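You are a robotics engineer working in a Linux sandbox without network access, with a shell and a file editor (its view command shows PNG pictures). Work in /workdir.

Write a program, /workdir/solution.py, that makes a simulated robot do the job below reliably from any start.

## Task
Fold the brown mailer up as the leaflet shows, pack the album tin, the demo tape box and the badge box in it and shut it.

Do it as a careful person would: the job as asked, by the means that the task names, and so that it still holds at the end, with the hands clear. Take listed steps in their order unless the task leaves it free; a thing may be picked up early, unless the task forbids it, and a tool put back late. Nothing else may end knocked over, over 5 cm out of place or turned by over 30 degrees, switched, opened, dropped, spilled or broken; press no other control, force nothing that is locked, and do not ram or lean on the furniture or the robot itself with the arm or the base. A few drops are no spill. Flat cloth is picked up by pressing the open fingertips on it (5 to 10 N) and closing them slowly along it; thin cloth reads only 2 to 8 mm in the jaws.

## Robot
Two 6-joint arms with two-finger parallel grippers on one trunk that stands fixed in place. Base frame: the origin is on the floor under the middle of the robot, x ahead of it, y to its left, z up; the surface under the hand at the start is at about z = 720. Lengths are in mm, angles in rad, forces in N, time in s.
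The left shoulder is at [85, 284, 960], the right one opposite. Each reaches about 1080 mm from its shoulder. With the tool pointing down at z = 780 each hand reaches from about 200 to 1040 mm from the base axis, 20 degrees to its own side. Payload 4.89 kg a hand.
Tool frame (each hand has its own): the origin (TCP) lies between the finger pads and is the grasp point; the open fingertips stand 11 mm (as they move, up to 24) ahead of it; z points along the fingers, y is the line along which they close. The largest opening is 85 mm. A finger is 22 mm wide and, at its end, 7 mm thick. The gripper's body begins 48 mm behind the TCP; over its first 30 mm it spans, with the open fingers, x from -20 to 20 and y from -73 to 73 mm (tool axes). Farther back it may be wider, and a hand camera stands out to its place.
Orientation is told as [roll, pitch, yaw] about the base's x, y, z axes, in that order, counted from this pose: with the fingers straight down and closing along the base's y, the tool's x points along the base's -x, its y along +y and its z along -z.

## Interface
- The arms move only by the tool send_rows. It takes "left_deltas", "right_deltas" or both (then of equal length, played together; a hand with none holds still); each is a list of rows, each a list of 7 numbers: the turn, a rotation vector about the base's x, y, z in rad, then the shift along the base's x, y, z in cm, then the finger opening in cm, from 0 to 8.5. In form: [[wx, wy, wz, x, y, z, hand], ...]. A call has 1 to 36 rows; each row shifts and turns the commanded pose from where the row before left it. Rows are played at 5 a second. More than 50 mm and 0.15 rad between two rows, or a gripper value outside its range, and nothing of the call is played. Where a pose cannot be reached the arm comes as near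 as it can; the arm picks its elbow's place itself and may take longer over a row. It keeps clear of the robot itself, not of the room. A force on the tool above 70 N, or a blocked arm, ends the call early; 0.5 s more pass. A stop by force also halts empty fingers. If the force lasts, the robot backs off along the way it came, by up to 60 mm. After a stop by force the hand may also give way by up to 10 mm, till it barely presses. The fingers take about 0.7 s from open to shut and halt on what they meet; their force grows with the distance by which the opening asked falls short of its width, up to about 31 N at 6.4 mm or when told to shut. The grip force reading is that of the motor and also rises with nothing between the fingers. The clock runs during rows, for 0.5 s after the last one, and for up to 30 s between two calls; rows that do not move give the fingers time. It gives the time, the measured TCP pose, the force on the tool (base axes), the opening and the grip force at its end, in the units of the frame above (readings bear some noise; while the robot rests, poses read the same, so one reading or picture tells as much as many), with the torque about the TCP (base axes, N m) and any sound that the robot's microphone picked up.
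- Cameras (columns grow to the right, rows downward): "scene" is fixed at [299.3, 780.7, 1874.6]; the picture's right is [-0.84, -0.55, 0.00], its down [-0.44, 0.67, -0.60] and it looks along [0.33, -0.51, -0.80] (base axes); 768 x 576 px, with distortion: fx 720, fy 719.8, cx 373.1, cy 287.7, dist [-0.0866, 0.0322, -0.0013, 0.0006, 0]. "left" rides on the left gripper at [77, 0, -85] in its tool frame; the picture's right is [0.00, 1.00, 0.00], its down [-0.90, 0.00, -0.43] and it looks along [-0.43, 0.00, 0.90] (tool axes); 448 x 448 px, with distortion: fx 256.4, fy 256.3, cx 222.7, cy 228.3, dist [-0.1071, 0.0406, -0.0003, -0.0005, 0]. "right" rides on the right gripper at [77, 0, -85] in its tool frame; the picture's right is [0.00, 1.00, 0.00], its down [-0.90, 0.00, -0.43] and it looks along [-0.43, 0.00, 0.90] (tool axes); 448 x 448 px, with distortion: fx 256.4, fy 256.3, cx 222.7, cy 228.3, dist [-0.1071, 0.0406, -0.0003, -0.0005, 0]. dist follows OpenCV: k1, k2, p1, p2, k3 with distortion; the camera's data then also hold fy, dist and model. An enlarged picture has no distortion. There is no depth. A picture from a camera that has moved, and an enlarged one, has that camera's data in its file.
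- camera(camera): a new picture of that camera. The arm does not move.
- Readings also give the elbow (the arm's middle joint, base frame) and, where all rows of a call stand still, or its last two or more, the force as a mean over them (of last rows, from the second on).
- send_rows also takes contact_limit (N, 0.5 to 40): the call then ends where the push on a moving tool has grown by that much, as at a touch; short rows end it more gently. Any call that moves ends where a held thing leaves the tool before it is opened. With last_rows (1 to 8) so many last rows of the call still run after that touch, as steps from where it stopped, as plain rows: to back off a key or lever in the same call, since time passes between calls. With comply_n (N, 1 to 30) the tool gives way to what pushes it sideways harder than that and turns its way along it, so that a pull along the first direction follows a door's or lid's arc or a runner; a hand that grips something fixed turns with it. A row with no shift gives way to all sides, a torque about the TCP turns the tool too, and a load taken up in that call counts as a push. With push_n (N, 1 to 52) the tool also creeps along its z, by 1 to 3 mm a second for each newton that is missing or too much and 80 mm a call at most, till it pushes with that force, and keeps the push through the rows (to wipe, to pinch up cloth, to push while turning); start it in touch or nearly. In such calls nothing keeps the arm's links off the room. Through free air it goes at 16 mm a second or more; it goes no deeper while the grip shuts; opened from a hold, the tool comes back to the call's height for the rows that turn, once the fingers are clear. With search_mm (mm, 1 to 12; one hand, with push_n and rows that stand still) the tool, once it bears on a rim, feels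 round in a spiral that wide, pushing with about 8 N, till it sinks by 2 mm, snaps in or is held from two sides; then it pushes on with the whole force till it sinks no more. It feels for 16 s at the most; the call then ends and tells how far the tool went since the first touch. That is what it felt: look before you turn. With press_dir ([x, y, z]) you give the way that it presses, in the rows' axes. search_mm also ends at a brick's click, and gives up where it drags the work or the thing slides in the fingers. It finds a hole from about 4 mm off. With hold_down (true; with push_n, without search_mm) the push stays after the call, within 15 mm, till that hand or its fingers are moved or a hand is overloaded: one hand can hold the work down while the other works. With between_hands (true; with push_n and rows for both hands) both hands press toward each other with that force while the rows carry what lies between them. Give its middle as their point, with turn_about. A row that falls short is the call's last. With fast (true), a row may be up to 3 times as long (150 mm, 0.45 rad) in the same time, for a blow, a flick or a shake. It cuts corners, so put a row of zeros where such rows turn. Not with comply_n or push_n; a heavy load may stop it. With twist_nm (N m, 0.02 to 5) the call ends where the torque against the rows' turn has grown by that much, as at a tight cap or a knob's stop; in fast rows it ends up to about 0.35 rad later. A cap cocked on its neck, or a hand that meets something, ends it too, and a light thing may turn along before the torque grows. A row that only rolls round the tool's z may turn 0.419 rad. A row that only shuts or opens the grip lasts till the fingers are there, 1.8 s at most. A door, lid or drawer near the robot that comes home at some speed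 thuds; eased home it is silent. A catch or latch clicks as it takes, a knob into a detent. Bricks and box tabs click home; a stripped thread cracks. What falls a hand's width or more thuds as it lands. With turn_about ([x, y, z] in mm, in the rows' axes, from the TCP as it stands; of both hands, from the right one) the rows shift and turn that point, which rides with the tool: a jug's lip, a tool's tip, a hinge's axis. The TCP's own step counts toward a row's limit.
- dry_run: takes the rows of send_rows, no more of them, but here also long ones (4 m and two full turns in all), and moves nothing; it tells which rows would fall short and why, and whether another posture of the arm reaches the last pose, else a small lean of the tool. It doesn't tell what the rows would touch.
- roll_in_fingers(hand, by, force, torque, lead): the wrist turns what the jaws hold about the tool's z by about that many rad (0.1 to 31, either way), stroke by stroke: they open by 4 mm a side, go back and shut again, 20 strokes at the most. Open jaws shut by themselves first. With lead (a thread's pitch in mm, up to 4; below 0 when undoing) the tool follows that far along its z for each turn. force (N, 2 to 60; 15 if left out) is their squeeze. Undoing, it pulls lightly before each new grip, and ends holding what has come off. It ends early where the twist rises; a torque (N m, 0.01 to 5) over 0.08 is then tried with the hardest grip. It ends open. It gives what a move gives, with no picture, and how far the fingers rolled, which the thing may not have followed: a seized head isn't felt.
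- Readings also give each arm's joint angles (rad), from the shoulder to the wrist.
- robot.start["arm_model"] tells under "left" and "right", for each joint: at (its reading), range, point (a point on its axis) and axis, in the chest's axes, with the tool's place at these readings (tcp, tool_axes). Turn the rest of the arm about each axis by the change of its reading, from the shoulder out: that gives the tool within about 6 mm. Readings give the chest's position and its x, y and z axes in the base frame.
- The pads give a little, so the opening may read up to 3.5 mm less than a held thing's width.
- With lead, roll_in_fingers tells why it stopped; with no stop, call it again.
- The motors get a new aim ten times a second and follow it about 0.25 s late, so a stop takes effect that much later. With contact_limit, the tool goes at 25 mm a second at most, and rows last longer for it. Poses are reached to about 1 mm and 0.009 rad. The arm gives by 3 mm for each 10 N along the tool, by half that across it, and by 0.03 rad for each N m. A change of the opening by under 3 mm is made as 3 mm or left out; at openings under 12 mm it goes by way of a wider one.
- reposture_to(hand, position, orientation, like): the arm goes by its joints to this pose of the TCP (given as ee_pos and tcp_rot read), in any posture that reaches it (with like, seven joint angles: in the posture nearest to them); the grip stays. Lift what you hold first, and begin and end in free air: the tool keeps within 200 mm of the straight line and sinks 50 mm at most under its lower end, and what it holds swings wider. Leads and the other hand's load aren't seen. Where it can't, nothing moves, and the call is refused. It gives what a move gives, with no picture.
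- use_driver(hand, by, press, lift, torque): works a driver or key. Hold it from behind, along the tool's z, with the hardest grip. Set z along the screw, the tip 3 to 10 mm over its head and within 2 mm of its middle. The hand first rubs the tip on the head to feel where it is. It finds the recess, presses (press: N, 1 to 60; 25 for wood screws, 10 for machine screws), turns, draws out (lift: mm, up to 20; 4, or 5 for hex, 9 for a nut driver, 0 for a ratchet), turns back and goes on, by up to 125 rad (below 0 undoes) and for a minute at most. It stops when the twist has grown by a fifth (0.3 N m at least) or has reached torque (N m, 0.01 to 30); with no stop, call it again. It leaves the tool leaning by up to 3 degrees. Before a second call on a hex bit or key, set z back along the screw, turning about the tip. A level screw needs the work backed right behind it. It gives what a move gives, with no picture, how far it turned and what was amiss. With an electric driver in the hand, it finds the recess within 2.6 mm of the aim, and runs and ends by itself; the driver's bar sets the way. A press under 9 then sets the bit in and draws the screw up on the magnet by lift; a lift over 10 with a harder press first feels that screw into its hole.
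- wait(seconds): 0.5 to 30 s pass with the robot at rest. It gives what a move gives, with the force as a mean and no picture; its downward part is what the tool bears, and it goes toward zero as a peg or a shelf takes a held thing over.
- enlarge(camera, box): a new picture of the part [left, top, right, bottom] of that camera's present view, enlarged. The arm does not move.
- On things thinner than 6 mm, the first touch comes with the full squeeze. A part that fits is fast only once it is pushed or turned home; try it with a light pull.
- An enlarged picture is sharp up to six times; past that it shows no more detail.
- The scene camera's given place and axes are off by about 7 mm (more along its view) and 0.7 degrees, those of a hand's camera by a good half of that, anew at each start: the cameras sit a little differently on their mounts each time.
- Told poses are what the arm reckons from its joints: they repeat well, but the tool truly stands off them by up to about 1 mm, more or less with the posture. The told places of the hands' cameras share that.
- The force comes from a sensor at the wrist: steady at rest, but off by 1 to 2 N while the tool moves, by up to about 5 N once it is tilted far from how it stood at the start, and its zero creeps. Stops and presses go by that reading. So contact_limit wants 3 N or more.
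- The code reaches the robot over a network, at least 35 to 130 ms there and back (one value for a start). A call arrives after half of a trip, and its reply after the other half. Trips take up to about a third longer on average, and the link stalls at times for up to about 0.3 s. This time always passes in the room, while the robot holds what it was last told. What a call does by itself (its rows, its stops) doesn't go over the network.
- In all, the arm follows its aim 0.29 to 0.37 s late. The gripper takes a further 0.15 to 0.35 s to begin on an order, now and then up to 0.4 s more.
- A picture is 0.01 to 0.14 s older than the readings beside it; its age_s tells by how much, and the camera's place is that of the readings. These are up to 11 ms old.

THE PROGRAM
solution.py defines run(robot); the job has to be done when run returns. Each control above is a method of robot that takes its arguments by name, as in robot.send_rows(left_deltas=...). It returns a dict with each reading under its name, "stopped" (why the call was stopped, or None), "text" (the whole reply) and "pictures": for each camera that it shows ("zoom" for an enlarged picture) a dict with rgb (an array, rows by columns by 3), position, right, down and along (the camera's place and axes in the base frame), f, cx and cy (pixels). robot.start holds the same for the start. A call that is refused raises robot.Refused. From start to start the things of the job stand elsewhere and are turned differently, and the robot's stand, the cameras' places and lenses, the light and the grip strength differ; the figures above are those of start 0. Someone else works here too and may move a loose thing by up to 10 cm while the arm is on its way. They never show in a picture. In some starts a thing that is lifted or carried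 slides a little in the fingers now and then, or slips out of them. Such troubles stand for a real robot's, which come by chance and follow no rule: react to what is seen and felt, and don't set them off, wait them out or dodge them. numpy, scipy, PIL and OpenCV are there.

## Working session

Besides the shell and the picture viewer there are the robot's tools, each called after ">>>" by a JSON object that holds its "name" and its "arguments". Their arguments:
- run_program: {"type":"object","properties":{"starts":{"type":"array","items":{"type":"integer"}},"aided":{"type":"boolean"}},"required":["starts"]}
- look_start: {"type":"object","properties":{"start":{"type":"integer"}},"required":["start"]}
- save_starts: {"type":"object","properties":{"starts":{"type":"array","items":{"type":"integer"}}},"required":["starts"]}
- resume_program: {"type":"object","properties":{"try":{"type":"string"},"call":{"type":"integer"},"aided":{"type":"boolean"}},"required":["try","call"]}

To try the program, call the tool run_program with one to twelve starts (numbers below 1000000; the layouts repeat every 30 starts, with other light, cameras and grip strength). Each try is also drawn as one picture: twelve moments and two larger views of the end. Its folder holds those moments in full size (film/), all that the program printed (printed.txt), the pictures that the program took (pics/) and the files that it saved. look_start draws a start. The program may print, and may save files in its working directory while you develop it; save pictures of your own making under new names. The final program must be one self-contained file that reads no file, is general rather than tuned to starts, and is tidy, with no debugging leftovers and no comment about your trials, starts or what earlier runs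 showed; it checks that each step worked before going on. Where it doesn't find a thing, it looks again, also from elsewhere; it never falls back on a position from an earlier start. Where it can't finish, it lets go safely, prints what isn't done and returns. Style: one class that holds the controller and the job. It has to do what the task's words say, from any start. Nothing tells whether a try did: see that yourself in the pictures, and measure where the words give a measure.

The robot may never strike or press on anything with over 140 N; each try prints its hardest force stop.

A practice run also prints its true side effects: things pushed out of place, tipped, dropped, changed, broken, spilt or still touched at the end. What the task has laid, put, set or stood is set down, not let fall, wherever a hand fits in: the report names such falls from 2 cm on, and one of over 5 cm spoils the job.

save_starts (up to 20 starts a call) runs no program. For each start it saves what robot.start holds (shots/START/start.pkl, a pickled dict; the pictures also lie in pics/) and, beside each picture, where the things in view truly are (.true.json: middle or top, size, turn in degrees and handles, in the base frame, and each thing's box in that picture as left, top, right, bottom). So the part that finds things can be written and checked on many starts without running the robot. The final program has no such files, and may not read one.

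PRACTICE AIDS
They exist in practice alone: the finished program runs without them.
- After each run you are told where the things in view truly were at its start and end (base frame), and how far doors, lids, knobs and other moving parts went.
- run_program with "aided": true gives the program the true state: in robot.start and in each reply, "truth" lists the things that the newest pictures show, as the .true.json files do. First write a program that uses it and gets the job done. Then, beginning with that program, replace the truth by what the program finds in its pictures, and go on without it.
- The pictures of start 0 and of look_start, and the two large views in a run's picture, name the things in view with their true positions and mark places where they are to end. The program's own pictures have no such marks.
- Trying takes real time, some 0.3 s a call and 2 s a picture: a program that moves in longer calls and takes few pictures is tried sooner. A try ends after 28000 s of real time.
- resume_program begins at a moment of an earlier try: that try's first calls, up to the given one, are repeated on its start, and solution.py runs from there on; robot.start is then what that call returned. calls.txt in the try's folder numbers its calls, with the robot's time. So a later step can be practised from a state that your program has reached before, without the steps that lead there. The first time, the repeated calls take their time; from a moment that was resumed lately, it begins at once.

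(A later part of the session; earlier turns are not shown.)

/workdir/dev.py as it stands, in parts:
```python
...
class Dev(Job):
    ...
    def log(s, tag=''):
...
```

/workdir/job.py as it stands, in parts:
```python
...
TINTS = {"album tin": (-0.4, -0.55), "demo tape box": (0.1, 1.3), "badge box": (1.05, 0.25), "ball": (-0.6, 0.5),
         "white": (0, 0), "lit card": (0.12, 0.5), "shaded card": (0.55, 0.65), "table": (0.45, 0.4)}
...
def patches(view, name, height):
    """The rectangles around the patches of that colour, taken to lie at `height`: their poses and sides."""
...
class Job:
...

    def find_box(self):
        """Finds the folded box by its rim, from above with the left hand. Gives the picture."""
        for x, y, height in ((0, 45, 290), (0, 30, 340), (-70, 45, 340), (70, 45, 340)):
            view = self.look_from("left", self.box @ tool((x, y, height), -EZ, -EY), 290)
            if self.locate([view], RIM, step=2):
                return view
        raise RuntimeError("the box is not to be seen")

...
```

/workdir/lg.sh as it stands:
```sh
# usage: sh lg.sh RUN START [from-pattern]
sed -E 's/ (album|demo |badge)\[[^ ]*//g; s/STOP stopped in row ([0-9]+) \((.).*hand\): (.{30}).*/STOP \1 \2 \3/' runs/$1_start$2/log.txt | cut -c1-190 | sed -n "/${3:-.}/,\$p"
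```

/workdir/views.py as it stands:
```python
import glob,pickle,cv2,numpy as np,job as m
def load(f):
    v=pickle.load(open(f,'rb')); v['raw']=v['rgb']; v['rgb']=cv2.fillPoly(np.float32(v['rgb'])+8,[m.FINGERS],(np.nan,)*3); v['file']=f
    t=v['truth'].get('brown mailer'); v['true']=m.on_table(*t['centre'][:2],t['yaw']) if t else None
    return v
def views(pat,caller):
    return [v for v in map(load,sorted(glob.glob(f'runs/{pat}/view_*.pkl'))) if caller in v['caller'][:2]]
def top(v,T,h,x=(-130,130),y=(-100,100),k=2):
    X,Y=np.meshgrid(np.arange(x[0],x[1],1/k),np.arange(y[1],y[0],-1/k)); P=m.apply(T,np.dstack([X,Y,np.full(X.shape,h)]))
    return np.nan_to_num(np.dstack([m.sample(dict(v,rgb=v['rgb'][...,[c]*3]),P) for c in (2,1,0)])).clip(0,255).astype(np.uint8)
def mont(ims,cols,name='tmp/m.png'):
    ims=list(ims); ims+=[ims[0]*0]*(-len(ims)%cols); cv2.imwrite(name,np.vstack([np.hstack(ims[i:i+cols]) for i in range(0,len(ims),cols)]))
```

>>> {"name": "run_program", "arguments": {"starts": [4,6,7,8,9,10], "aided": true}}

```text
start 4: the program ran to its end; ended at 257 s after 106 calls; force stops 0; side effects: none; picture: runs/043_start4/film.png
truly, at the start (base frame, mm): brown mailer middle [765.0, 160.0, 721.0], turned -5.0 degrees; album tin middle [691.0, -99.0, 728.0], turned 98.0 degrees; brown mailer inside top [766.0, 164.0, 723.0], turned -5.0 degrees; demo tape box middle [591.0, -99.0, 728.0], turned 79.0 degrees; badge box middle [718.0, -232.0, 728.0], turned -16.0 degrees; brown mailer left lid wing middle [675.0, 364.0, 721.0], turned to 0.0 degrees (shut 90.0, open 0.0); brown mailer left back ear middle [658.0, 267.0, 721.0], turned to 0.0 degrees (shut 90.0, open 0.0); red-dot key middle [678.0, -305.0, 730.0], turned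 -87.0 degrees; black-dot key middle [673.0, -370.0, 730.0], turned -92.0 degrees; brown mailer lid middle [784.0, 354.0, 721.0], turned to -0.0 degrees (shut 90.0, open 0.0); brown mailer back wall middle [775.0, 258.0, 721.0], turned to -0.0 degrees (shut 90.0, open 0.0); purple-dot key middle [848.0, -305.0, 730.0], turned -88.0 degrees; brown mailer tuck flap middle [793.0, 446.0, 721.0], turned to -0.0 degrees (shut 90.0, open 0.0); yellow-dot key middle [848.0, -370.0, 730.0], turned -93.0 degrees; sharp key middle [643.0, -450.0, 736.0], turned -87.0 degrees; brown mailer left outer wall middle [636.0, 172.0, 721.0], turned to -0.0 degrees (shut 90.0, open 0.0)
truly, at the end (base frame, mm): brown mailer middle [637.0, 257.0, 721.0], turned -60.0 degrees; album tin middle [691.0, -99.0, 728.0], turned 98.0 degrees; brown mailer inside top [640.0, 259.0, 723.0], turned -60.0 degrees; demo tape box middle [591.0, -99.0, 728.0], turned 79.0 degrees; badge box middle [718.0, -232.0, 728.0], turned -16.0 degrees; brown mailer left back ear middle [662.0, 407.0, 722.0], turned to 0.0 degrees (shut 90.0, open 0.0); brown mailer left wall top middle [552.0, 404.0, 722.0], turned to 0.0 degrees (shut 90.0, open 0.0); brown mailer left outer wall middle [572.0, 369.0, 722.0], turned to 0.0 degrees (shut 90.0, open 0.0); brown mailer left inner wall middle [533.0, 438.0, 722.0], turned to -0.0 degrees (shut 90.0, open 0.0); brown mailer left lid wing middle [751.0, 448.0, 722.0], turned to 0.0 degrees (shut 90.0, open 0.0); brown mailer back wall middle [722.0, 305.0, 722.0], turned to 0.0 degrees (shut 90.0, open 0.0); brown mailer left front ear middle [494.0, 311.0, 722.0], turned to 0.0 degrees (shut 90.0, open 0.0); brown mailer lid middle [806.0, 353.0, 722.0], turned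 to -0.0 degrees (shut 90.0, open 0.0); brown mailer front wall middle [552.0, 208.0, 721.0], turned to -0.0 degrees (shut 90.0, open 0.0); brown mailer tuck flap middle [886.0, 399.0, 721.0], turned to 0.0 degrees (shut 90.0, open 0.0); red-dot key middle [678.0, -305.0, 730.0], turned -87.0 degrees
truly, parts that move: brown mailer left lid wing turns from 90 (shut) to 0 (open) degrees: 0 at the start, 0 to 0 on the way, 0 at the end; brown mailer left back ear turns from 90 (shut) to 0 (open) degrees: 0 at the start, 0 to 0.2 on the way, 0 at the end; brown mailer lid turns from 90 (shut) to 0 (open) degrees: -0 at the start, -0 to -0 on the way, -0 at the end; brown mailer back wall turns from 90 (shut) to 0 (open) degrees: -0 at the start, -0 to -0 on the way, 0 at the end; brown mailer tuck flap turns from 90 (shut) to 0 (open) degrees: -0 at the start, -0 to -0 on the way, 0 at the end; brown mailer left outer wall turns from 90 (shut) to 0 (open) degrees: -0 at the start, -0 to -0 on the way, 0 at the end; brown mailer left wall top turns from 90 (shut) to 0 (open) degrees: 0 at the start, 0 to 0 on the way, 0 at the end; brown mailer left inner wall turns from 90 (shut) to 0 (open) degrees: 0 at the start, 0 to 0 on the way, -0 at the end
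Stopped: the blank does not come to the table's edge. Not done: laying the blank ready, the front and back walls, the side walls, packing, the lid's flap and wings, shutting the lid.

start 6: the program ran to its end; ended at 613 s after 253 calls; force stops 0; side effects: none; picture: runs/043_start6/film.png
truly, at the start (base frame, mm): brown mailer middle [713.0, 245.0, 721.0], turned -69.0 degrees; album tin middle [710.0, -147.0, 728.0], turned 95.0 degrees; brown mailer inside top [716.0, 246.0, 723.0], turned -69.0 degrees; demo tape box middle [806.0, -167.0, 728.0], turned 41.0 degrees; badge box middle [918.0, 10.0, 728.0], turned 178.0 degrees; brown mailer left front ear middle [581.0, 321.0, 721.0], turned to -0.0 degrees (shut 90.0, open 0.0); brown mailer left outer wall middle [667.0, 367.0, 721.0], turned to 0.0 degrees (shut 90.0, open 0.0); brown mailer front wall middle [621.0, 210.0, 721.0], turned to 0.0 degrees (shut 90.0, open 0.0); brown mailer left wall top middle [652.0, 404.0, 721.0], turned to 0.0 degrees (shut 90.0, open 0.0); brown mailer left inner wall middle [639.0, 441.0, 721.0], turned to 0.0 degrees (shut 90.0, open 0.0); red-dot key middle [728.0, -255.0, 730.0], turned -87.0 degrees; brown mailer left back ear middle [761.0, 389.0, 721.0], turned to 0.0 degrees (shut 90.0, open 0.0); brown mailer right front ear middle [664.0, 101.0, 721.0], turned to -0.0 degrees (shut 90.0, open 0.0); brown mailer back wall middle [804.0, 280.0, 721.0], turned to -0.0 degrees (shut 90.0, open 0.0); black-dot key middle [723.0, -320.0, 730.0], turned -92.0 degrees; brown mailer right outer wall middle [759.0, 123.0, 721.0], turned to 0.0 degrees (shut 90.0, open 0.0)
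truly, at the end (base frame, mm): brown mailer middle [697.0, 214.0, 721.0], turned -90.0 degrees; brown mailer right wall top middle [697.0, 124.0, 795.0], turned to 84.0 degrees (shut 90.0, open 0.0); brown mailer right front ear middle [662.0, 124.0, 757.0], turned to 89.6 degrees (shut 90.0, open 0.0); brown mailer right outer wall middle [697.0, 120.0, 758.0], turned to 89.7 degrees (shut 90.0, open 0.0); brown mailer right lid wing middle [698.0, 132.0, 766.0], turned to 90.7 degrees (shut 90.0, open 0.0); brown mailer right inner wall middle [697.0, 128.0, 759.0], turned to 95.5 degrees (shut 90.0, open 0.0); brown mailer lid middle [698.0, 214.0, 793.0], turned to 90.5 degrees (shut 90.0, open 0.0); brown mailer left wall top middle [698.0, 304.0, 795.0], turned to 88.2 degrees (shut 90.0, open 0.0); brown mailer back wall middle [758.0, 213.0, 758.0], turned to 90.9 degrees (shut 90.0, open 0.0); brown mailer left lid wing middle [699.0, 296.0, 766.0], turned to 90.8 degrees (shut 90.0, open 0.0); brown mailer left inner wall middle [698.0, 300.0, 759.0], turned to 91.3 degrees (shut 90.0, open 0.0); brown mailer tuck flap middle [638.0, 214.0, 759.0], turned to 89.2 degrees (shut 90.0, open 0.0); brown mailer left outer wall middle [698.0, 307.0, 758.0], turned to 89.6 degrees (shut 90.0, open 0.0); brown mailer front wall middle [635.0, 214.0, 758.0], turned to 89.4 degrees (shut 90.0, open 0.0); red-dot key middle [728.0, -255.0, 730.0], turned -87.0 degrees; black-dot key middle [723.0, -320.0, 730.0], turned -92.0 degrees
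truly, parts that move: brown mailer left front ear turns from 90 (shut) to 0 (open) degrees: -0 at the start, -78.9 to 168 on the way, 89.5 at the end; brown mailer left outer wall turns from 90 (shut) to 0 (open) degrees: 0 at the start, 0 to 90.3 on the way, 89.6 at the end; brown mailer front wall turns from 90 (shut) to 0 (open) degrees: 0 at the start, -0.2 to 161.9 on the way, 89.4 at the end; brown mailer left wall top turns from 90 (shut) to 0 (open) degrees: 0 at the start, 0 to 99.5 on the way, 88.2 at the end; brown mailer left inner wall turns from 90 (shut) to 0 (open) degrees: 0 at the start, 0 to 110.5 on the way, 91.3 at the end; brown mailer left back ear turns from 90 (shut) to 0 (open) degrees: 0 at the start, -1.4 to 169.3 on the way, 89.6 at the end; brown mailer right front ear turns from 90 (shut) to 0 (open) degrees: -0 at the start, -78.9 to 159.9 on the way, 89.6 at the end; brown mailer back wall turns from 90 (shut) to 0 (open) degrees: -0 at the start, -0 to 135.8 on the way, 90.9 at the end
The mailer is folded, packed and shut.

start 7: the program ran to its end; ended at 583 s after 241 calls; force stops 0; side effects: none; picture: runs/043_start7/film.png
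truly, at the start (base frame, mm): brown mailer middle [710.0, 274.0, 721.0], turned -140.0 degrees; album tin middle [654.0, -95.0, 728.0], turned 14.0 degrees; brown mailer inside top [713.0, 271.0, 723.0], turned -140.0 degrees; demo tape box middle [962.0, -28.0, 728.0], turned -23.0 degrees; badge box middle [862.0, -130.0, 728.0], turned 20.0 degrees; brown mailer front wall middle [648.0, 349.0, 721.0], turned to 0.0 degrees (shut 90.0, open 0.0); brown mailer left front ear middle [740.0, 423.0, 721.0], turned to -0.0 degrees (shut 90.0, open 0.0); brown mailer right front ear middle [558.0, 274.0, 721.0], turned to -0.0 degrees (shut 90.0, open 0.0); red-dot key middle [678.0, -305.0, 730.0], turned -87.0 degrees; brown mailer left outer wall middle [811.0, 357.0, 721.0], turned to 0.0 degrees (shut 90.0, open 0.0); brown mailer right outer wall middle [610.0, 191.0, 721.0], turned to -0.0 degrees (shut 90.0, open 0.0); black-dot key middle [673.0, -370.0, 730.0], turned -92.0 degrees; brown mailer left wall top middle [841.0, 382.0, 721.0], turned to 0.0 degrees (shut 90.0, open 0.0); brown mailer right wall top middle [579.0, 166.0, 721.0], turned to 0.0 degrees (shut 90.0, open 0.0); brown mailer back wall middle [773.0, 198.0, 721.0], turned to -0.0 degrees (shut 90.0, open 0.0); brown mailer left inner wall middle [872.0, 407.0, 721.0], turned to 0.0 degrees (shut 90.0, open 0.0)
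truly, at the end (base frame, mm): brown mailer right wall top middle [646.0, 162.0, 795.0], turned to 83.0 degrees (shut 90.0, open 0.0); brown mailer right front ear middle [612.0, 163.0, 757.0], turned to 89.6 degrees (shut 90.0, open 0.0); brown mailer right outer wall middle [646.0, 159.0, 758.0], turned to 89.7 degrees (shut 90.0, open 0.0); brown mailer right lid wing middle [647.0, 170.0, 766.0], turned to 90.7 degrees (shut 90.0, open 0.0); brown mailer right inner wall middle [646.0, 166.0, 759.0], turned to 96.4 degrees (shut 90.0, open 0.0); brown mailer lid middle [649.0, 252.0, 794.0], turned to 90.0 degrees (shut 90.0, open 0.0); brown mailer left wall top middle [651.0, 342.0, 795.0], turned to 89.7 degrees (shut 90.0, open 0.0); brown mailer back wall middle [709.0, 250.0, 758.0], turned to 90.9 degrees (shut 90.0, open 0.0); brown mailer left lid wing middle [652.0, 334.0, 766.0], turned to 90.2 degrees (shut 90.0, open 0.0); brown mailer left inner wall middle [651.0, 338.0, 759.0], turned to 89.7 degrees (shut 90.0, open 0.0); brown mailer tuck flap middle [590.0, 254.0, 760.0], turned to 89.7 degrees (shut 90.0, open 0.0); brown mailer front wall middle [587.0, 254.0, 758.0], turned to 89.3 degrees (shut 90.0, open 0.0); brown mailer left outer wall middle [651.0, 345.0, 758.0], turned to 89.6 degrees (shut 90.0, open 0.0); red-dot key middle [678.0, -305.0, 730.0], turned -87.0 degrees; purple-dot key middle [848.0, -305.0, 730.0], turned -88.0 degrees
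truly, parts that move: brown mailer front wall turns from 90 (shut) to 0 (open) degrees: 0 at the start, 0 to 161.9 on the way, 89.3 at the end; brown mailer left front ear turns from 90 (shut) to 0 (open) degrees: -0 at the start, -78.8 to 167.8 on the way, 89.5 at the end; brown mailer right front ear turns from 90 (shut) to 0 (open) degrees: -0 at the start, -78.8 to 158.3 on the way, 89.6 at the end; brown mailer left outer wall turns from 90 (shut) to 0 (open) degrees: 0 at the start, 0 to 90.3 on the way, 89.6 at the end; brown mailer right outer wall turns from 90 (shut) to 0 (open) degrees: -0 at the start, -0.1 to 90.3 on the way, 89.7 at the end; brown mailer left wall top turns from 90 (shut) to 0 (open) degrees: 0 at the start, 0 to 99.5 on the way, 89.7 at the end; brown mailer right wall top turns from 90 (shut) to 0 (open) degrees: 0 at the start, 0 to 88.2 on the way, 83 at the end; brown mailer back wall turns from 90 (shut) to 0 (open) degrees: -0 at the start, -0.1 to 135.7 on the way, 90.9 at the end
The mailer is folded, packed and shut.

start 8: the program ran to its end; ended at 568 s after 228 calls; force stops 0; side effects: none; picture: runs/043_start8/film.png
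truly, at the start (base frame, mm): brown mailer middle [710.0, 242.0, 721.0], turned -106.0 degrees; album tin middle [749.0, -30.0, 728.0], turned -119.0 degrees; brown mailer inside top [714.0, 241.0, 723.0], turned -106.0 degrees; demo tape box middle [858.0, -44.0, 728.0], turned -73.0 degrees; badge box middle [797.0, -165.0, 728.0], turned -12.0 degrees; brown mailer left front ear middle [649.0, 381.0, 721.0], turned to -0.0 degrees (shut 90.0, open 0.0); brown mailer left outer wall middle [746.0, 367.0, 721.0], turned to 0.0 degrees (shut 90.0, open 0.0); brown mailer left wall top middle [757.0, 405.0, 721.0], turned to 0.0 degrees (shut 90.0, open 0.0); brown mailer left inner wall middle [768.0, 443.0, 721.0], turned to 0.0 degrees (shut 90.0, open 0.0); brown mailer front wall middle [616.0, 269.0, 721.0], turned to 0.0 degrees (shut 90.0, open 0.0); red-dot key middle [728.0, -255.0, 730.0], turned -87.0 degrees; brown mailer left back ear middle [835.0, 328.0, 721.0], turned to 0.0 degrees (shut 90.0, open 0.0); black-dot key middle [723.0, -320.0, 730.0], turned -92.0 degrees; brown mailer back wall middle [805.0, 215.0, 721.0], turned to -0.0 degrees (shut 90.0, open 0.0); sharp key middle [693.0, -400.0, 736.0], turned -87.0 degrees; brown mailer left lid wing middle [927.0, 294.0, 721.0], turned to 0.0 degrees (shut 90.0, open 0.0)
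truly, at the end (base frame, mm): brown mailer right wall top middle [700.0, 127.0, 795.0], turned to 86.3 degrees (shut 90.0, open 0.0); brown mailer right front ear middle [666.0, 131.0, 757.0], turned to 89.5 degrees (shut 90.0, open 0.0); brown mailer right outer wall middle [700.0, 123.0, 758.0], turned to 89.6 degrees (shut 90.0, open 0.0); brown mailer right lid wing middle [702.0, 135.0, 766.0], turned to 90.4 degrees (shut 90.0, open 0.0); brown mailer right inner wall middle [701.0, 130.0, 759.0], turned to 93.1 degrees (shut 90.0, open 0.0); brown mailer lid middle [711.0, 216.0, 794.0], turned to 89.9 degrees (shut 90.0, open 0.0); brown mailer left wall top middle [721.0, 306.0, 795.0], turned to 87.0 degrees (shut 90.0, open 0.0); brown mailer back wall middle [771.0, 209.0, 758.0], turned to 90.9 degrees (shut 90.0, open 0.0); brown mailer left lid wing middle [720.0, 298.0, 766.0], turned to 90.4 degrees (shut 90.0, open 0.0); brown mailer left inner wall middle [720.0, 302.0, 759.0], turned to 92.4 degrees (shut 90.0, open 0.0); brown mailer tuck flap middle [652.0, 223.0, 760.0], turned to 89.8 degrees (shut 90.0, open 0.0); brown mailer front wall middle [649.0, 223.0, 758.0], turned to 89.3 degrees (shut 90.0, open 0.0); brown mailer left outer wall middle [721.0, 309.0, 758.0], turned to 89.6 degrees (shut 90.0, open 0.0); red-dot key middle [728.0, -255.0, 730.0], turned -87.0 degrees; black-dot key middle [723.0, -320.0, 730.0], turned -92.0 degrees; purple-dot key middle [898.0, -255.0, 730.0], turned -88.0 degrees
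truly, parts that move: brown mailer left front ear turns from 90 (shut) to 0 (open) degrees: -0 at the start, -78.8 to 168.3 on the way, 89.5 at the end; brown mailer left outer wall turns from 90 (shut) to 0 (open) degrees: 0 at the start, 0 to 90.3 on the way, 89.6 at the end; brown mailer left wall top turns from 90 (shut) to 0 (open) degrees: 0 at the start, 0 to 99.5 on the way, 87 at the end; brown mailer left inner wall turns from 90 (shut) to 0 (open) degrees: 0 at the start, 0 to 109.8 on the way, 92.4 at the end; brown mailer front wall turns from 90 (shut) to 0 (open) degrees: 0 at the start, 0 to 161.8 on the way, 89.3 at the end; brown mailer left back ear turns from 90 (shut) to 0 (open) degrees: 0 at the start, -0.9 to 169.3 on the way, 89.6 at the end; brown mailer back wall turns from 90 (shut) to 0 (open) degrees: -0 at the start, -0.1 to 135.1 on the way, 90.9 at the end; brown mailer left lid wing turns from 90 (shut) to 0 (open) degrees: 0 at the start, -0.1 to 172 on the way, 90.4 at the end
The mailer is folded, packed and shut.

start 9: the program ran to its end; ended at 562 s after 241 calls; force stops 0; side effects: none; picture: runs/043_start9/film.png
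truly, at the start (base frame, mm): brown mailer middle [730.0, 238.0, 721.0], turned -70.0 degrees; album tin middle [683.0, -76.0, 728.0], turned -163.0 degrees; brown mailer inside top [734.0, 239.0, 723.0], turned -70.0 degrees; demo tape box middle [841.0, -129.0, 728.0], turned -11.0 degrees; badge box middle [620.0, -199.0, 728.0], turned -103.0 degrees; brown mailer left front ear middle [599.0, 314.0, 721.0], turned to -0.0 degrees (shut 90.0, open 0.0); brown mailer front wall middle [638.0, 204.0, 721.0], turned to 0.0 degrees (shut 90.0, open 0.0); brown mailer left outer wall middle [685.0, 360.0, 721.0], turned to 0.0 degrees (shut 90.0, open 0.0); brown mailer left wall top middle [671.0, 397.0, 721.0], turned to 0.0 degrees (shut 90.0, open 0.0); brown mailer left inner wall middle [658.0, 434.0, 721.0], turned to 0.0 degrees (shut 90.0, open 0.0); brown mailer right front ear middle [680.0, 94.0, 721.0], turned to -0.0 degrees (shut 90.0, open 0.0); brown mailer left back ear middle [780.0, 381.0, 721.0], turned to 0.0 degrees (shut 90.0, open 0.0); red-dot key middle [678.0, -305.0, 730.0], turned -87.0 degrees; brown mailer back wall middle [822.0, 272.0, 721.0], turned to -0.0 degrees (shut 90.0, open 0.0); brown mailer right outer wall middle [775.0, 116.0, 721.0], turned to 0.0 degrees (shut 90.0, open 0.0); black-dot key middle [673.0, -370.0, 730.0], turned -92.0 degrees
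truly, at the end (base frame, mm): brown mailer right wall top middle [661.0, 159.0, 795.0], turned to 84.6 degrees (shut 90.0, open 0.0); brown mailer right front ear middle [627.0, 159.0, 757.0], turned to 89.6 degrees (shut 90.0, open 0.0); brown mailer right outer wall middle [661.0, 155.0, 758.0], turned to 89.7 degrees (shut 90.0, open 0.0); brown mailer right lid wing middle [662.0, 167.0, 766.0], turned to 90.3 degrees (shut 90.0, open 0.0); brown mailer right inner wall middle [661.0, 162.0, 759.0], turned to 94.8 degrees (shut 90.0, open 0.0); brown mailer lid middle [664.0, 249.0, 793.0], turned to 90.3 degrees (shut 90.0, open 0.0); brown mailer left wall top middle [666.0, 339.0, 795.0], turned to 89.9 degrees (shut 90.0, open 0.0); brown mailer back wall middle [724.0, 247.0, 758.0], turned to 91.0 degrees (shut 90.0, open 0.0); brown mailer left lid wing middle [666.0, 331.0, 766.0], turned to 90.1 degrees (shut 90.0, open 0.0); brown mailer left inner wall middle [666.0, 335.0, 759.0], turned to 89.6 degrees (shut 90.0, open 0.0); brown mailer tuck flap middle [604.0, 250.0, 759.0], turned to 89.4 degrees (shut 90.0, open 0.0); brown mailer left outer wall middle [666.0, 342.0, 758.0], turned to 89.6 degrees (shut 90.0, open 0.0); brown mailer front wall middle [601.0, 250.0, 758.0], turned to 89.3 degrees (shut 90.0, open 0.0); red-dot key middle [678.0, -305.0, 730.0], turned -87.0 degrees; trackball ball middle [839.0, -233.0, 744.0], turned 13.0 degrees; odds dish middle [839.0, -233.0, 729.0], turned 24.0 degrees
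truly, parts that move: brown mailer left front ear turns from 90 (shut) to 0 (open) degrees: -0 at the start, -78.8 to 166.9 on the way, 89.5 at the end; brown mailer front wall turns from 90 (shut) to 0 (open) degrees: 0 at the start, 0 to 161.9 on the way, 89.3 at the end; brown mailer left outer wall turns from 90 (shut) to 0 (open) degrees: 0 at the start, 0 to 90.3 on the way, 89.6 at the end; brown mailer left wall top turns from 90 (shut) to 0 (open) degrees: 0 at the start, 0 to 99.5 on the way, 89.9 at the end; brown mailer left inner wall turns from 90 (shut) to 0 (open) degrees: 0 at the start, 0 to 106.7 on the way, 89.6 at the end; brown mailer right front ear turns from 90 (shut) to 0 (open) degrees: -0 at the start, -78.8 to 159.8 on the way, 89.6 at the end; brown mailer left back ear turns from 90 (shut) to 0 (open) degrees: 0 at the start, -1.7 to 170.7 on the way, 89.6 at the end; brown mailer back wall turns from 90 (shut) to 0 (open) degrees: -0 at the start, -0 to 136.8 on the way, 91 at the end
The mailer is folded, packed and shut.

start 10: the program ran to its end; ended at 367 s after 161 calls; force stops 0; side effects: none; picture: runs/043_start10/film.png
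truly, at the start (base frame, mm): brown mailer middle [708.0, 174.0, 721.0], turned -68.0 degrees; album tin middle [595.0, -204.0, 728.0], turned -19.0 degrees; brown mailer inside top [712.0, 175.0, 723.0], turned -68.0 degrees; demo tape box middle [703.0, -158.0, 728.0], turned -100.0 degrees; badge box middle [796.0, -238.0, 728.0], turned -170.0 degrees; red-dot key middle [628.0, -305.0, 730.0], turned -87.0 degrees; black-dot key middle [623.0, -370.0, 730.0], turned -92.0 degrees; sharp key middle [593.0, -450.0, 736.0], turned -87.0 degrees; sharp key middle [593.0, -500.0, 736.0], turned -92.0 degrees; brown mailer left wall top middle [646.0, 332.0, 721.0], turned to 0.0 degrees (shut 90.0, open 0.0); brown mailer left outer wall middle [660.0, 295.0, 721.0], turned to -0.0 degrees (shut 90.0, open 0.0); brown mailer left inner wall middle [631.0, 368.0, 721.0], turned to 0.0 degrees (shut 90.0, open 0.0); purple-dot key middle [798.0, -305.0, 730.0], turned -88.0 degrees; brown mailer left front ear middle [575.0, 248.0, 721.0], turned to -0.0 degrees (shut 90.0, open 0.0); brown mailer left back ear middle [755.0, 319.0, 722.0], turned to 0.0 degrees (shut 90.0, open 0.0); yellow-dot key middle [798.0, -370.0, 730.0], turned -93.0 degrees
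truly, at the end (base frame, mm): brown mailer middle [592.0, 256.0, 721.0], turned -90.0 degrees; album tin middle [595.0, 257.0, 731.0], turned 0.0 degrees; brown mailer inside top [596.0, 256.0, 723.0], turned -90.0 degrees; demo tape box middle [703.0, -158.0, 728.0], turned -100.0 degrees; badge box middle [796.0, -238.0, 728.0], turned -170.0 degrees; brown mailer tuck flap middle [684.0, 256.0, 944.0], turned to 0.0 degrees (shut 90.0, open 0.0); brown mailer lid middle [665.0, 256.0, 853.0], turned to -11.4 degrees (shut 90.0, open 0.0); brown mailer left lid wing middle [665.0, 366.0, 853.0], turned to 0.2 degrees (shut 90.0, open 0.0); brown mailer right lid wing middle [666.0, 147.0, 853.0], turned to -0.6 degrees (shut 90.0, open 0.0); brown mailer left wall top middle [592.0, 346.0, 794.0], turned to 90.4 degrees (shut 90.0, open 0.0); brown mailer right wall top middle [592.0, 166.0, 795.0], turned to 85.9 degrees (shut 90.0, open 0.0); brown mailer back wall middle [653.0, 256.0, 758.0], turned to 89.9 degrees (shut 90.0, open 0.0); brown mailer left inner wall middle [592.0, 343.0, 758.0], turned to 89.1 degrees (shut 90.0, open 0.0); brown mailer right inner wall middle [592.0, 170.0, 759.0], turned to 93.6 degrees (shut 90.0, open 0.0); brown mailer left outer wall middle [592.0, 350.0, 758.0], turned to 89.6 degrees (shut 90.0, open 0.0); brown mailer right outer wall middle [592.0, 163.0, 758.0], turned to 89.6 degrees (shut 90.0, open 0.0)
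truly, parts that move: brown mailer left wall top turns from 90 (shut) to 0 (open) degrees: 0 at the start, 0 to 99.5 on the way, 90.4 at the end; brown mailer left outer wall turns from 90 (shut) to 0 (open) degrees: -0 at the start, -0 to 90.3 on the way, 89.6 at the end; brown mailer left inner wall turns from 90 (shut) to 0 (open) degrees: 0 at the start, 0 to 109.8 on the way, 89.1 at the end; brown mailer left front ear turns from 90 (shut) to 0 (open) degrees: -0 at the start, -78.8 to 166.6 on the way, 89.5 at the end; brown mailer left back ear turns from 90 (shut) to 0 (open) degrees: 0 at the start, -1.4 to 169.7 on the way, 89.6 at the end; brown mailer front wall turns from 90 (shut) to 0 (open) degrees: 0 at the start, 0 to 161.9 on the way, 89.1 at the end; brown mailer back wall turns from 90 (shut) to 0 (open) degrees: 0 at the start, -0.1 to 136.1 on the way, 89.9 at the end; brown mailer right back ear turns from 90 (shut) to 0 (open) degrees: 0 at the start, -1.3 to 172 on the way, 89.6 at the end
Stopped: the album tin is not to be seen. Not done: packing, the lid's flap and wings, shutting the lid.
```

```bash
cd /workdir; cp job.py job_043.py; sh lg.sh 043 4 "edge" | head -16; echo; sh lg.sh 043 10 "item #" | head -12; echo;  sh lg.sh 043 8 "flap rest" | grep -v STOP; python3 - <<'E'
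from views import *
V=views('043_start10','find_box'); v=V[-1]
print(list((p[:2,3].round(),s.round()) for p,s in m.patches(v,'album tin',8)))
tint=np.nan_to_num(-np.diff(np.log(cv2.GaussianBlur(v['rgb'],(3,3),0)))); near=np.linalg.norm(tint[:,:,None]-list(m.TINTS.values()),axis=3).argmin(2)
pal=np.uint8([(255,0,0),(0,255,255),(0,0,255),(0,255,0),(255,255,255),(120,200,230),(60,120,160),(40,60,90)])
a=v['raw'][...,::-1]; mont([cv2.resize(x[100:300,110:340],None,fx=2,fy=2,interpolation=cv2.INTER_NEAREST) for x in (a,pal[near])],2)
print(v['raw'][190:215:4,205:245:8].reshape(-1,3).tolist())
E
```

```text
#20 edge 548 t56 M[-0,-1,1],-5,0
   see #23 [766. 161.] [324]/[422] err[-0.5,-1.4] 0.0
   see #27 [766. 161.] [92, 88]/[143, 135] err[-0.5,-0.6] -0.1
#29 caged t78 LF[-2,0,3] RF[0,0,3] M[-0,-1,1],-5,0
#31 slid t90 LF[-4,-3,8] Lerr2 M[2,1,2],-36,0
   see #35 [638. 257.] [262]/[392] err[0.9,-1.5] -0.4
   see #39 [639. 258.] [89, 29]/[138, 131] err[0.9,-3.0] -0.4
   see #42 [638. 257.] [250]/[387] err[0.9,-1.3] -0.4
   see #46 [637. 256.] [67, 80]/[142, 132] err[1.7,-0.6] 0.4
#48 caged t131 LF[-0,-1,2] RF[-0,-1,3] M[2,-1,2],-36,0
   STOP 6 l the force on the tool changed 
#49 slid t133 M[0,-0,2],-38,0
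   see #53 [638. 257.] [281]/[391] err[0.1,-1.1] -0.1
   see #57 [638. 258.] [84, 31]/[139, 132] err[0.5,-2.2] 0.1
   see #60 [637. 257.] [272]/[391] err[0.4,-1.1] -0.1
   see #64 [637. 257.] [68, 76]/[143, 132] err[1.1,-0.7] 0.7

   item #117 album tin (array([ 597., -204.]), 'err[1.4,1.0] 0.1')
#120 pinch right 52.8 33.9 t286 Rw52.8 M[1,-2,1],-90,0
#121 lifted t288 Rw52.8 M[1,-2,1],-90,0 F=89
   see #124 [592. 258.] [301]/[324] err[1.5,-0.3] 0.2
   STOP 9 r the force on the tool changed 
#128 set t306 Rw52.8 M[2,-0,1],-90,0
   see #133 [593. 258.] [302]/[324] err[1.5,-0.9] 0.2
#133 inside None t316 M[2,-1,1],-90,0 lid=-11
   item #136 album tin None
   | right hand out of reach, approached as far as the arm can: row 2 (row 2: joint 3 at its end (1 is at the shoulder); short by 19.0 mm and 0.0 rad)

#179 flap rest t436 LF[-1,2,3] Rw9.6 M[1,1,2],-92,0 tk=54 lid=-15
   see #186 [685. 216.] [311]/[324] err[0.9,-0.5] 1.4
#190 pinch left 3.2 16.4 t464 M[-0,3,2],-93,0 tk=53 lid=-14 Rt=86
#192 wing t471 LF[-3,3,1] RF[-0,-4,-1] Rerr2 M[-2,9,2],-93,0 rw=172 tk=51 lid=-11
#193 wing rest t473 LF[-1,1,3] RF[-4,-1,-3] M[-1,9,1],-93,0 rw=90
   see #199 [695. 217.] [293]/[324] err[0.9,-1.0] 1.7
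#203 pinch right 2.8 17.0 t500 M[-2,5,2],-95,0 lid=-13
#205 wing t508 LF[-2,-2,1] RF[1,2,-1] M[-1,15,1],-95,0 lw=172 tk=47 lid=-8
#206 wing rest t510 M[-1,15,2],-95,0 lw=90
   see #212 [709. 217.] [274]/[324] err[0.1,-0.3] 1.2
#214 forward (128,56) t536 M[0,-0,1],-95,0 tk=55 lid=36
#218 bent (141,114) t548 LF[1,-3,2] RF[-3,2,-3] M[-0,2,1],-96,0 tk=110 lid=52
#219 bent (157,108) t550 Lerr2 RF[-3,1,-3] M[-0,2,1],-96,0 tk=105 lid=65
#222 left t555 M[1,2,1],-96,0 lid=68
#223 lowered t557 M[1,2,1],-96,0 lid=85 tk=94
#224 pressed [670.1, 156.0, 817.0] t559 RF[-3,-1,1] M[1,2,1],-96,0 lid=90 tk=90
#228 shut t568 M[1,2,1],-96,0
   see #228 [711. 217.] [287]/[324] err[0.9,-0.0] 1.7
[(array([587., 257.]), array([66., 17.]))]
[[243, 196, 110], [248, 202, 115], [248, 202, 115], [242, 195, 108], [242, 192, 106], [248, 202, 112], [254, 207, 119], [252, 209, 119], [248, 202, 114], [252, 205, 115], [250, 203, 114], [249, 205, 115], [255, 211, 121], [248, 204, 115], [248, 202, 113], [252, 204, 112], [255, 210, 120], [252, 207, 117], [251, 208, 118], [249, 201, 113], [252, 208, 115], [254, 209, 118], [248, 204, 113], [248, 200, 111], [244, 199, 112], [248, 203, 113], [254, 210, 119], [243, 197, 106], [244, 197, 109], [240, 193, 106], [249, 202, 114], [255, 210, 119], [250, 204, 115], [248, 198, 110], [246, 200, 112]]
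```

View /workdir/tmp/m.png

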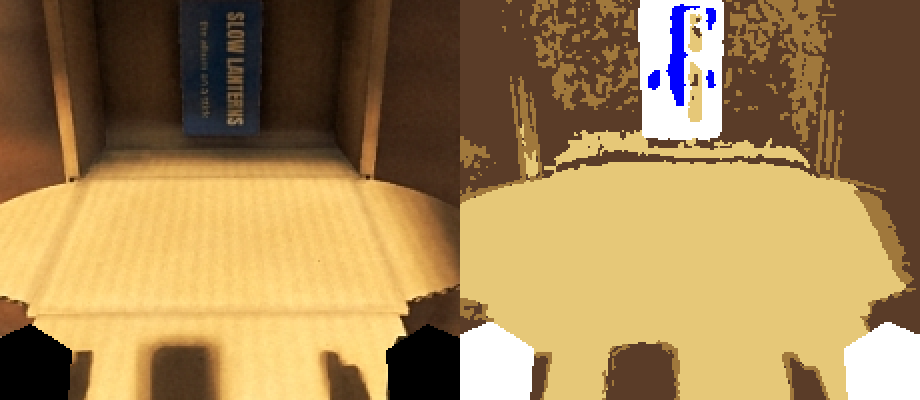

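```bash
cd /workdir && wc job.py dev.py
```

```text
  988  5958 48360 job.py
   72   563  4621 dev.py
 1060  6521 52981 total
```

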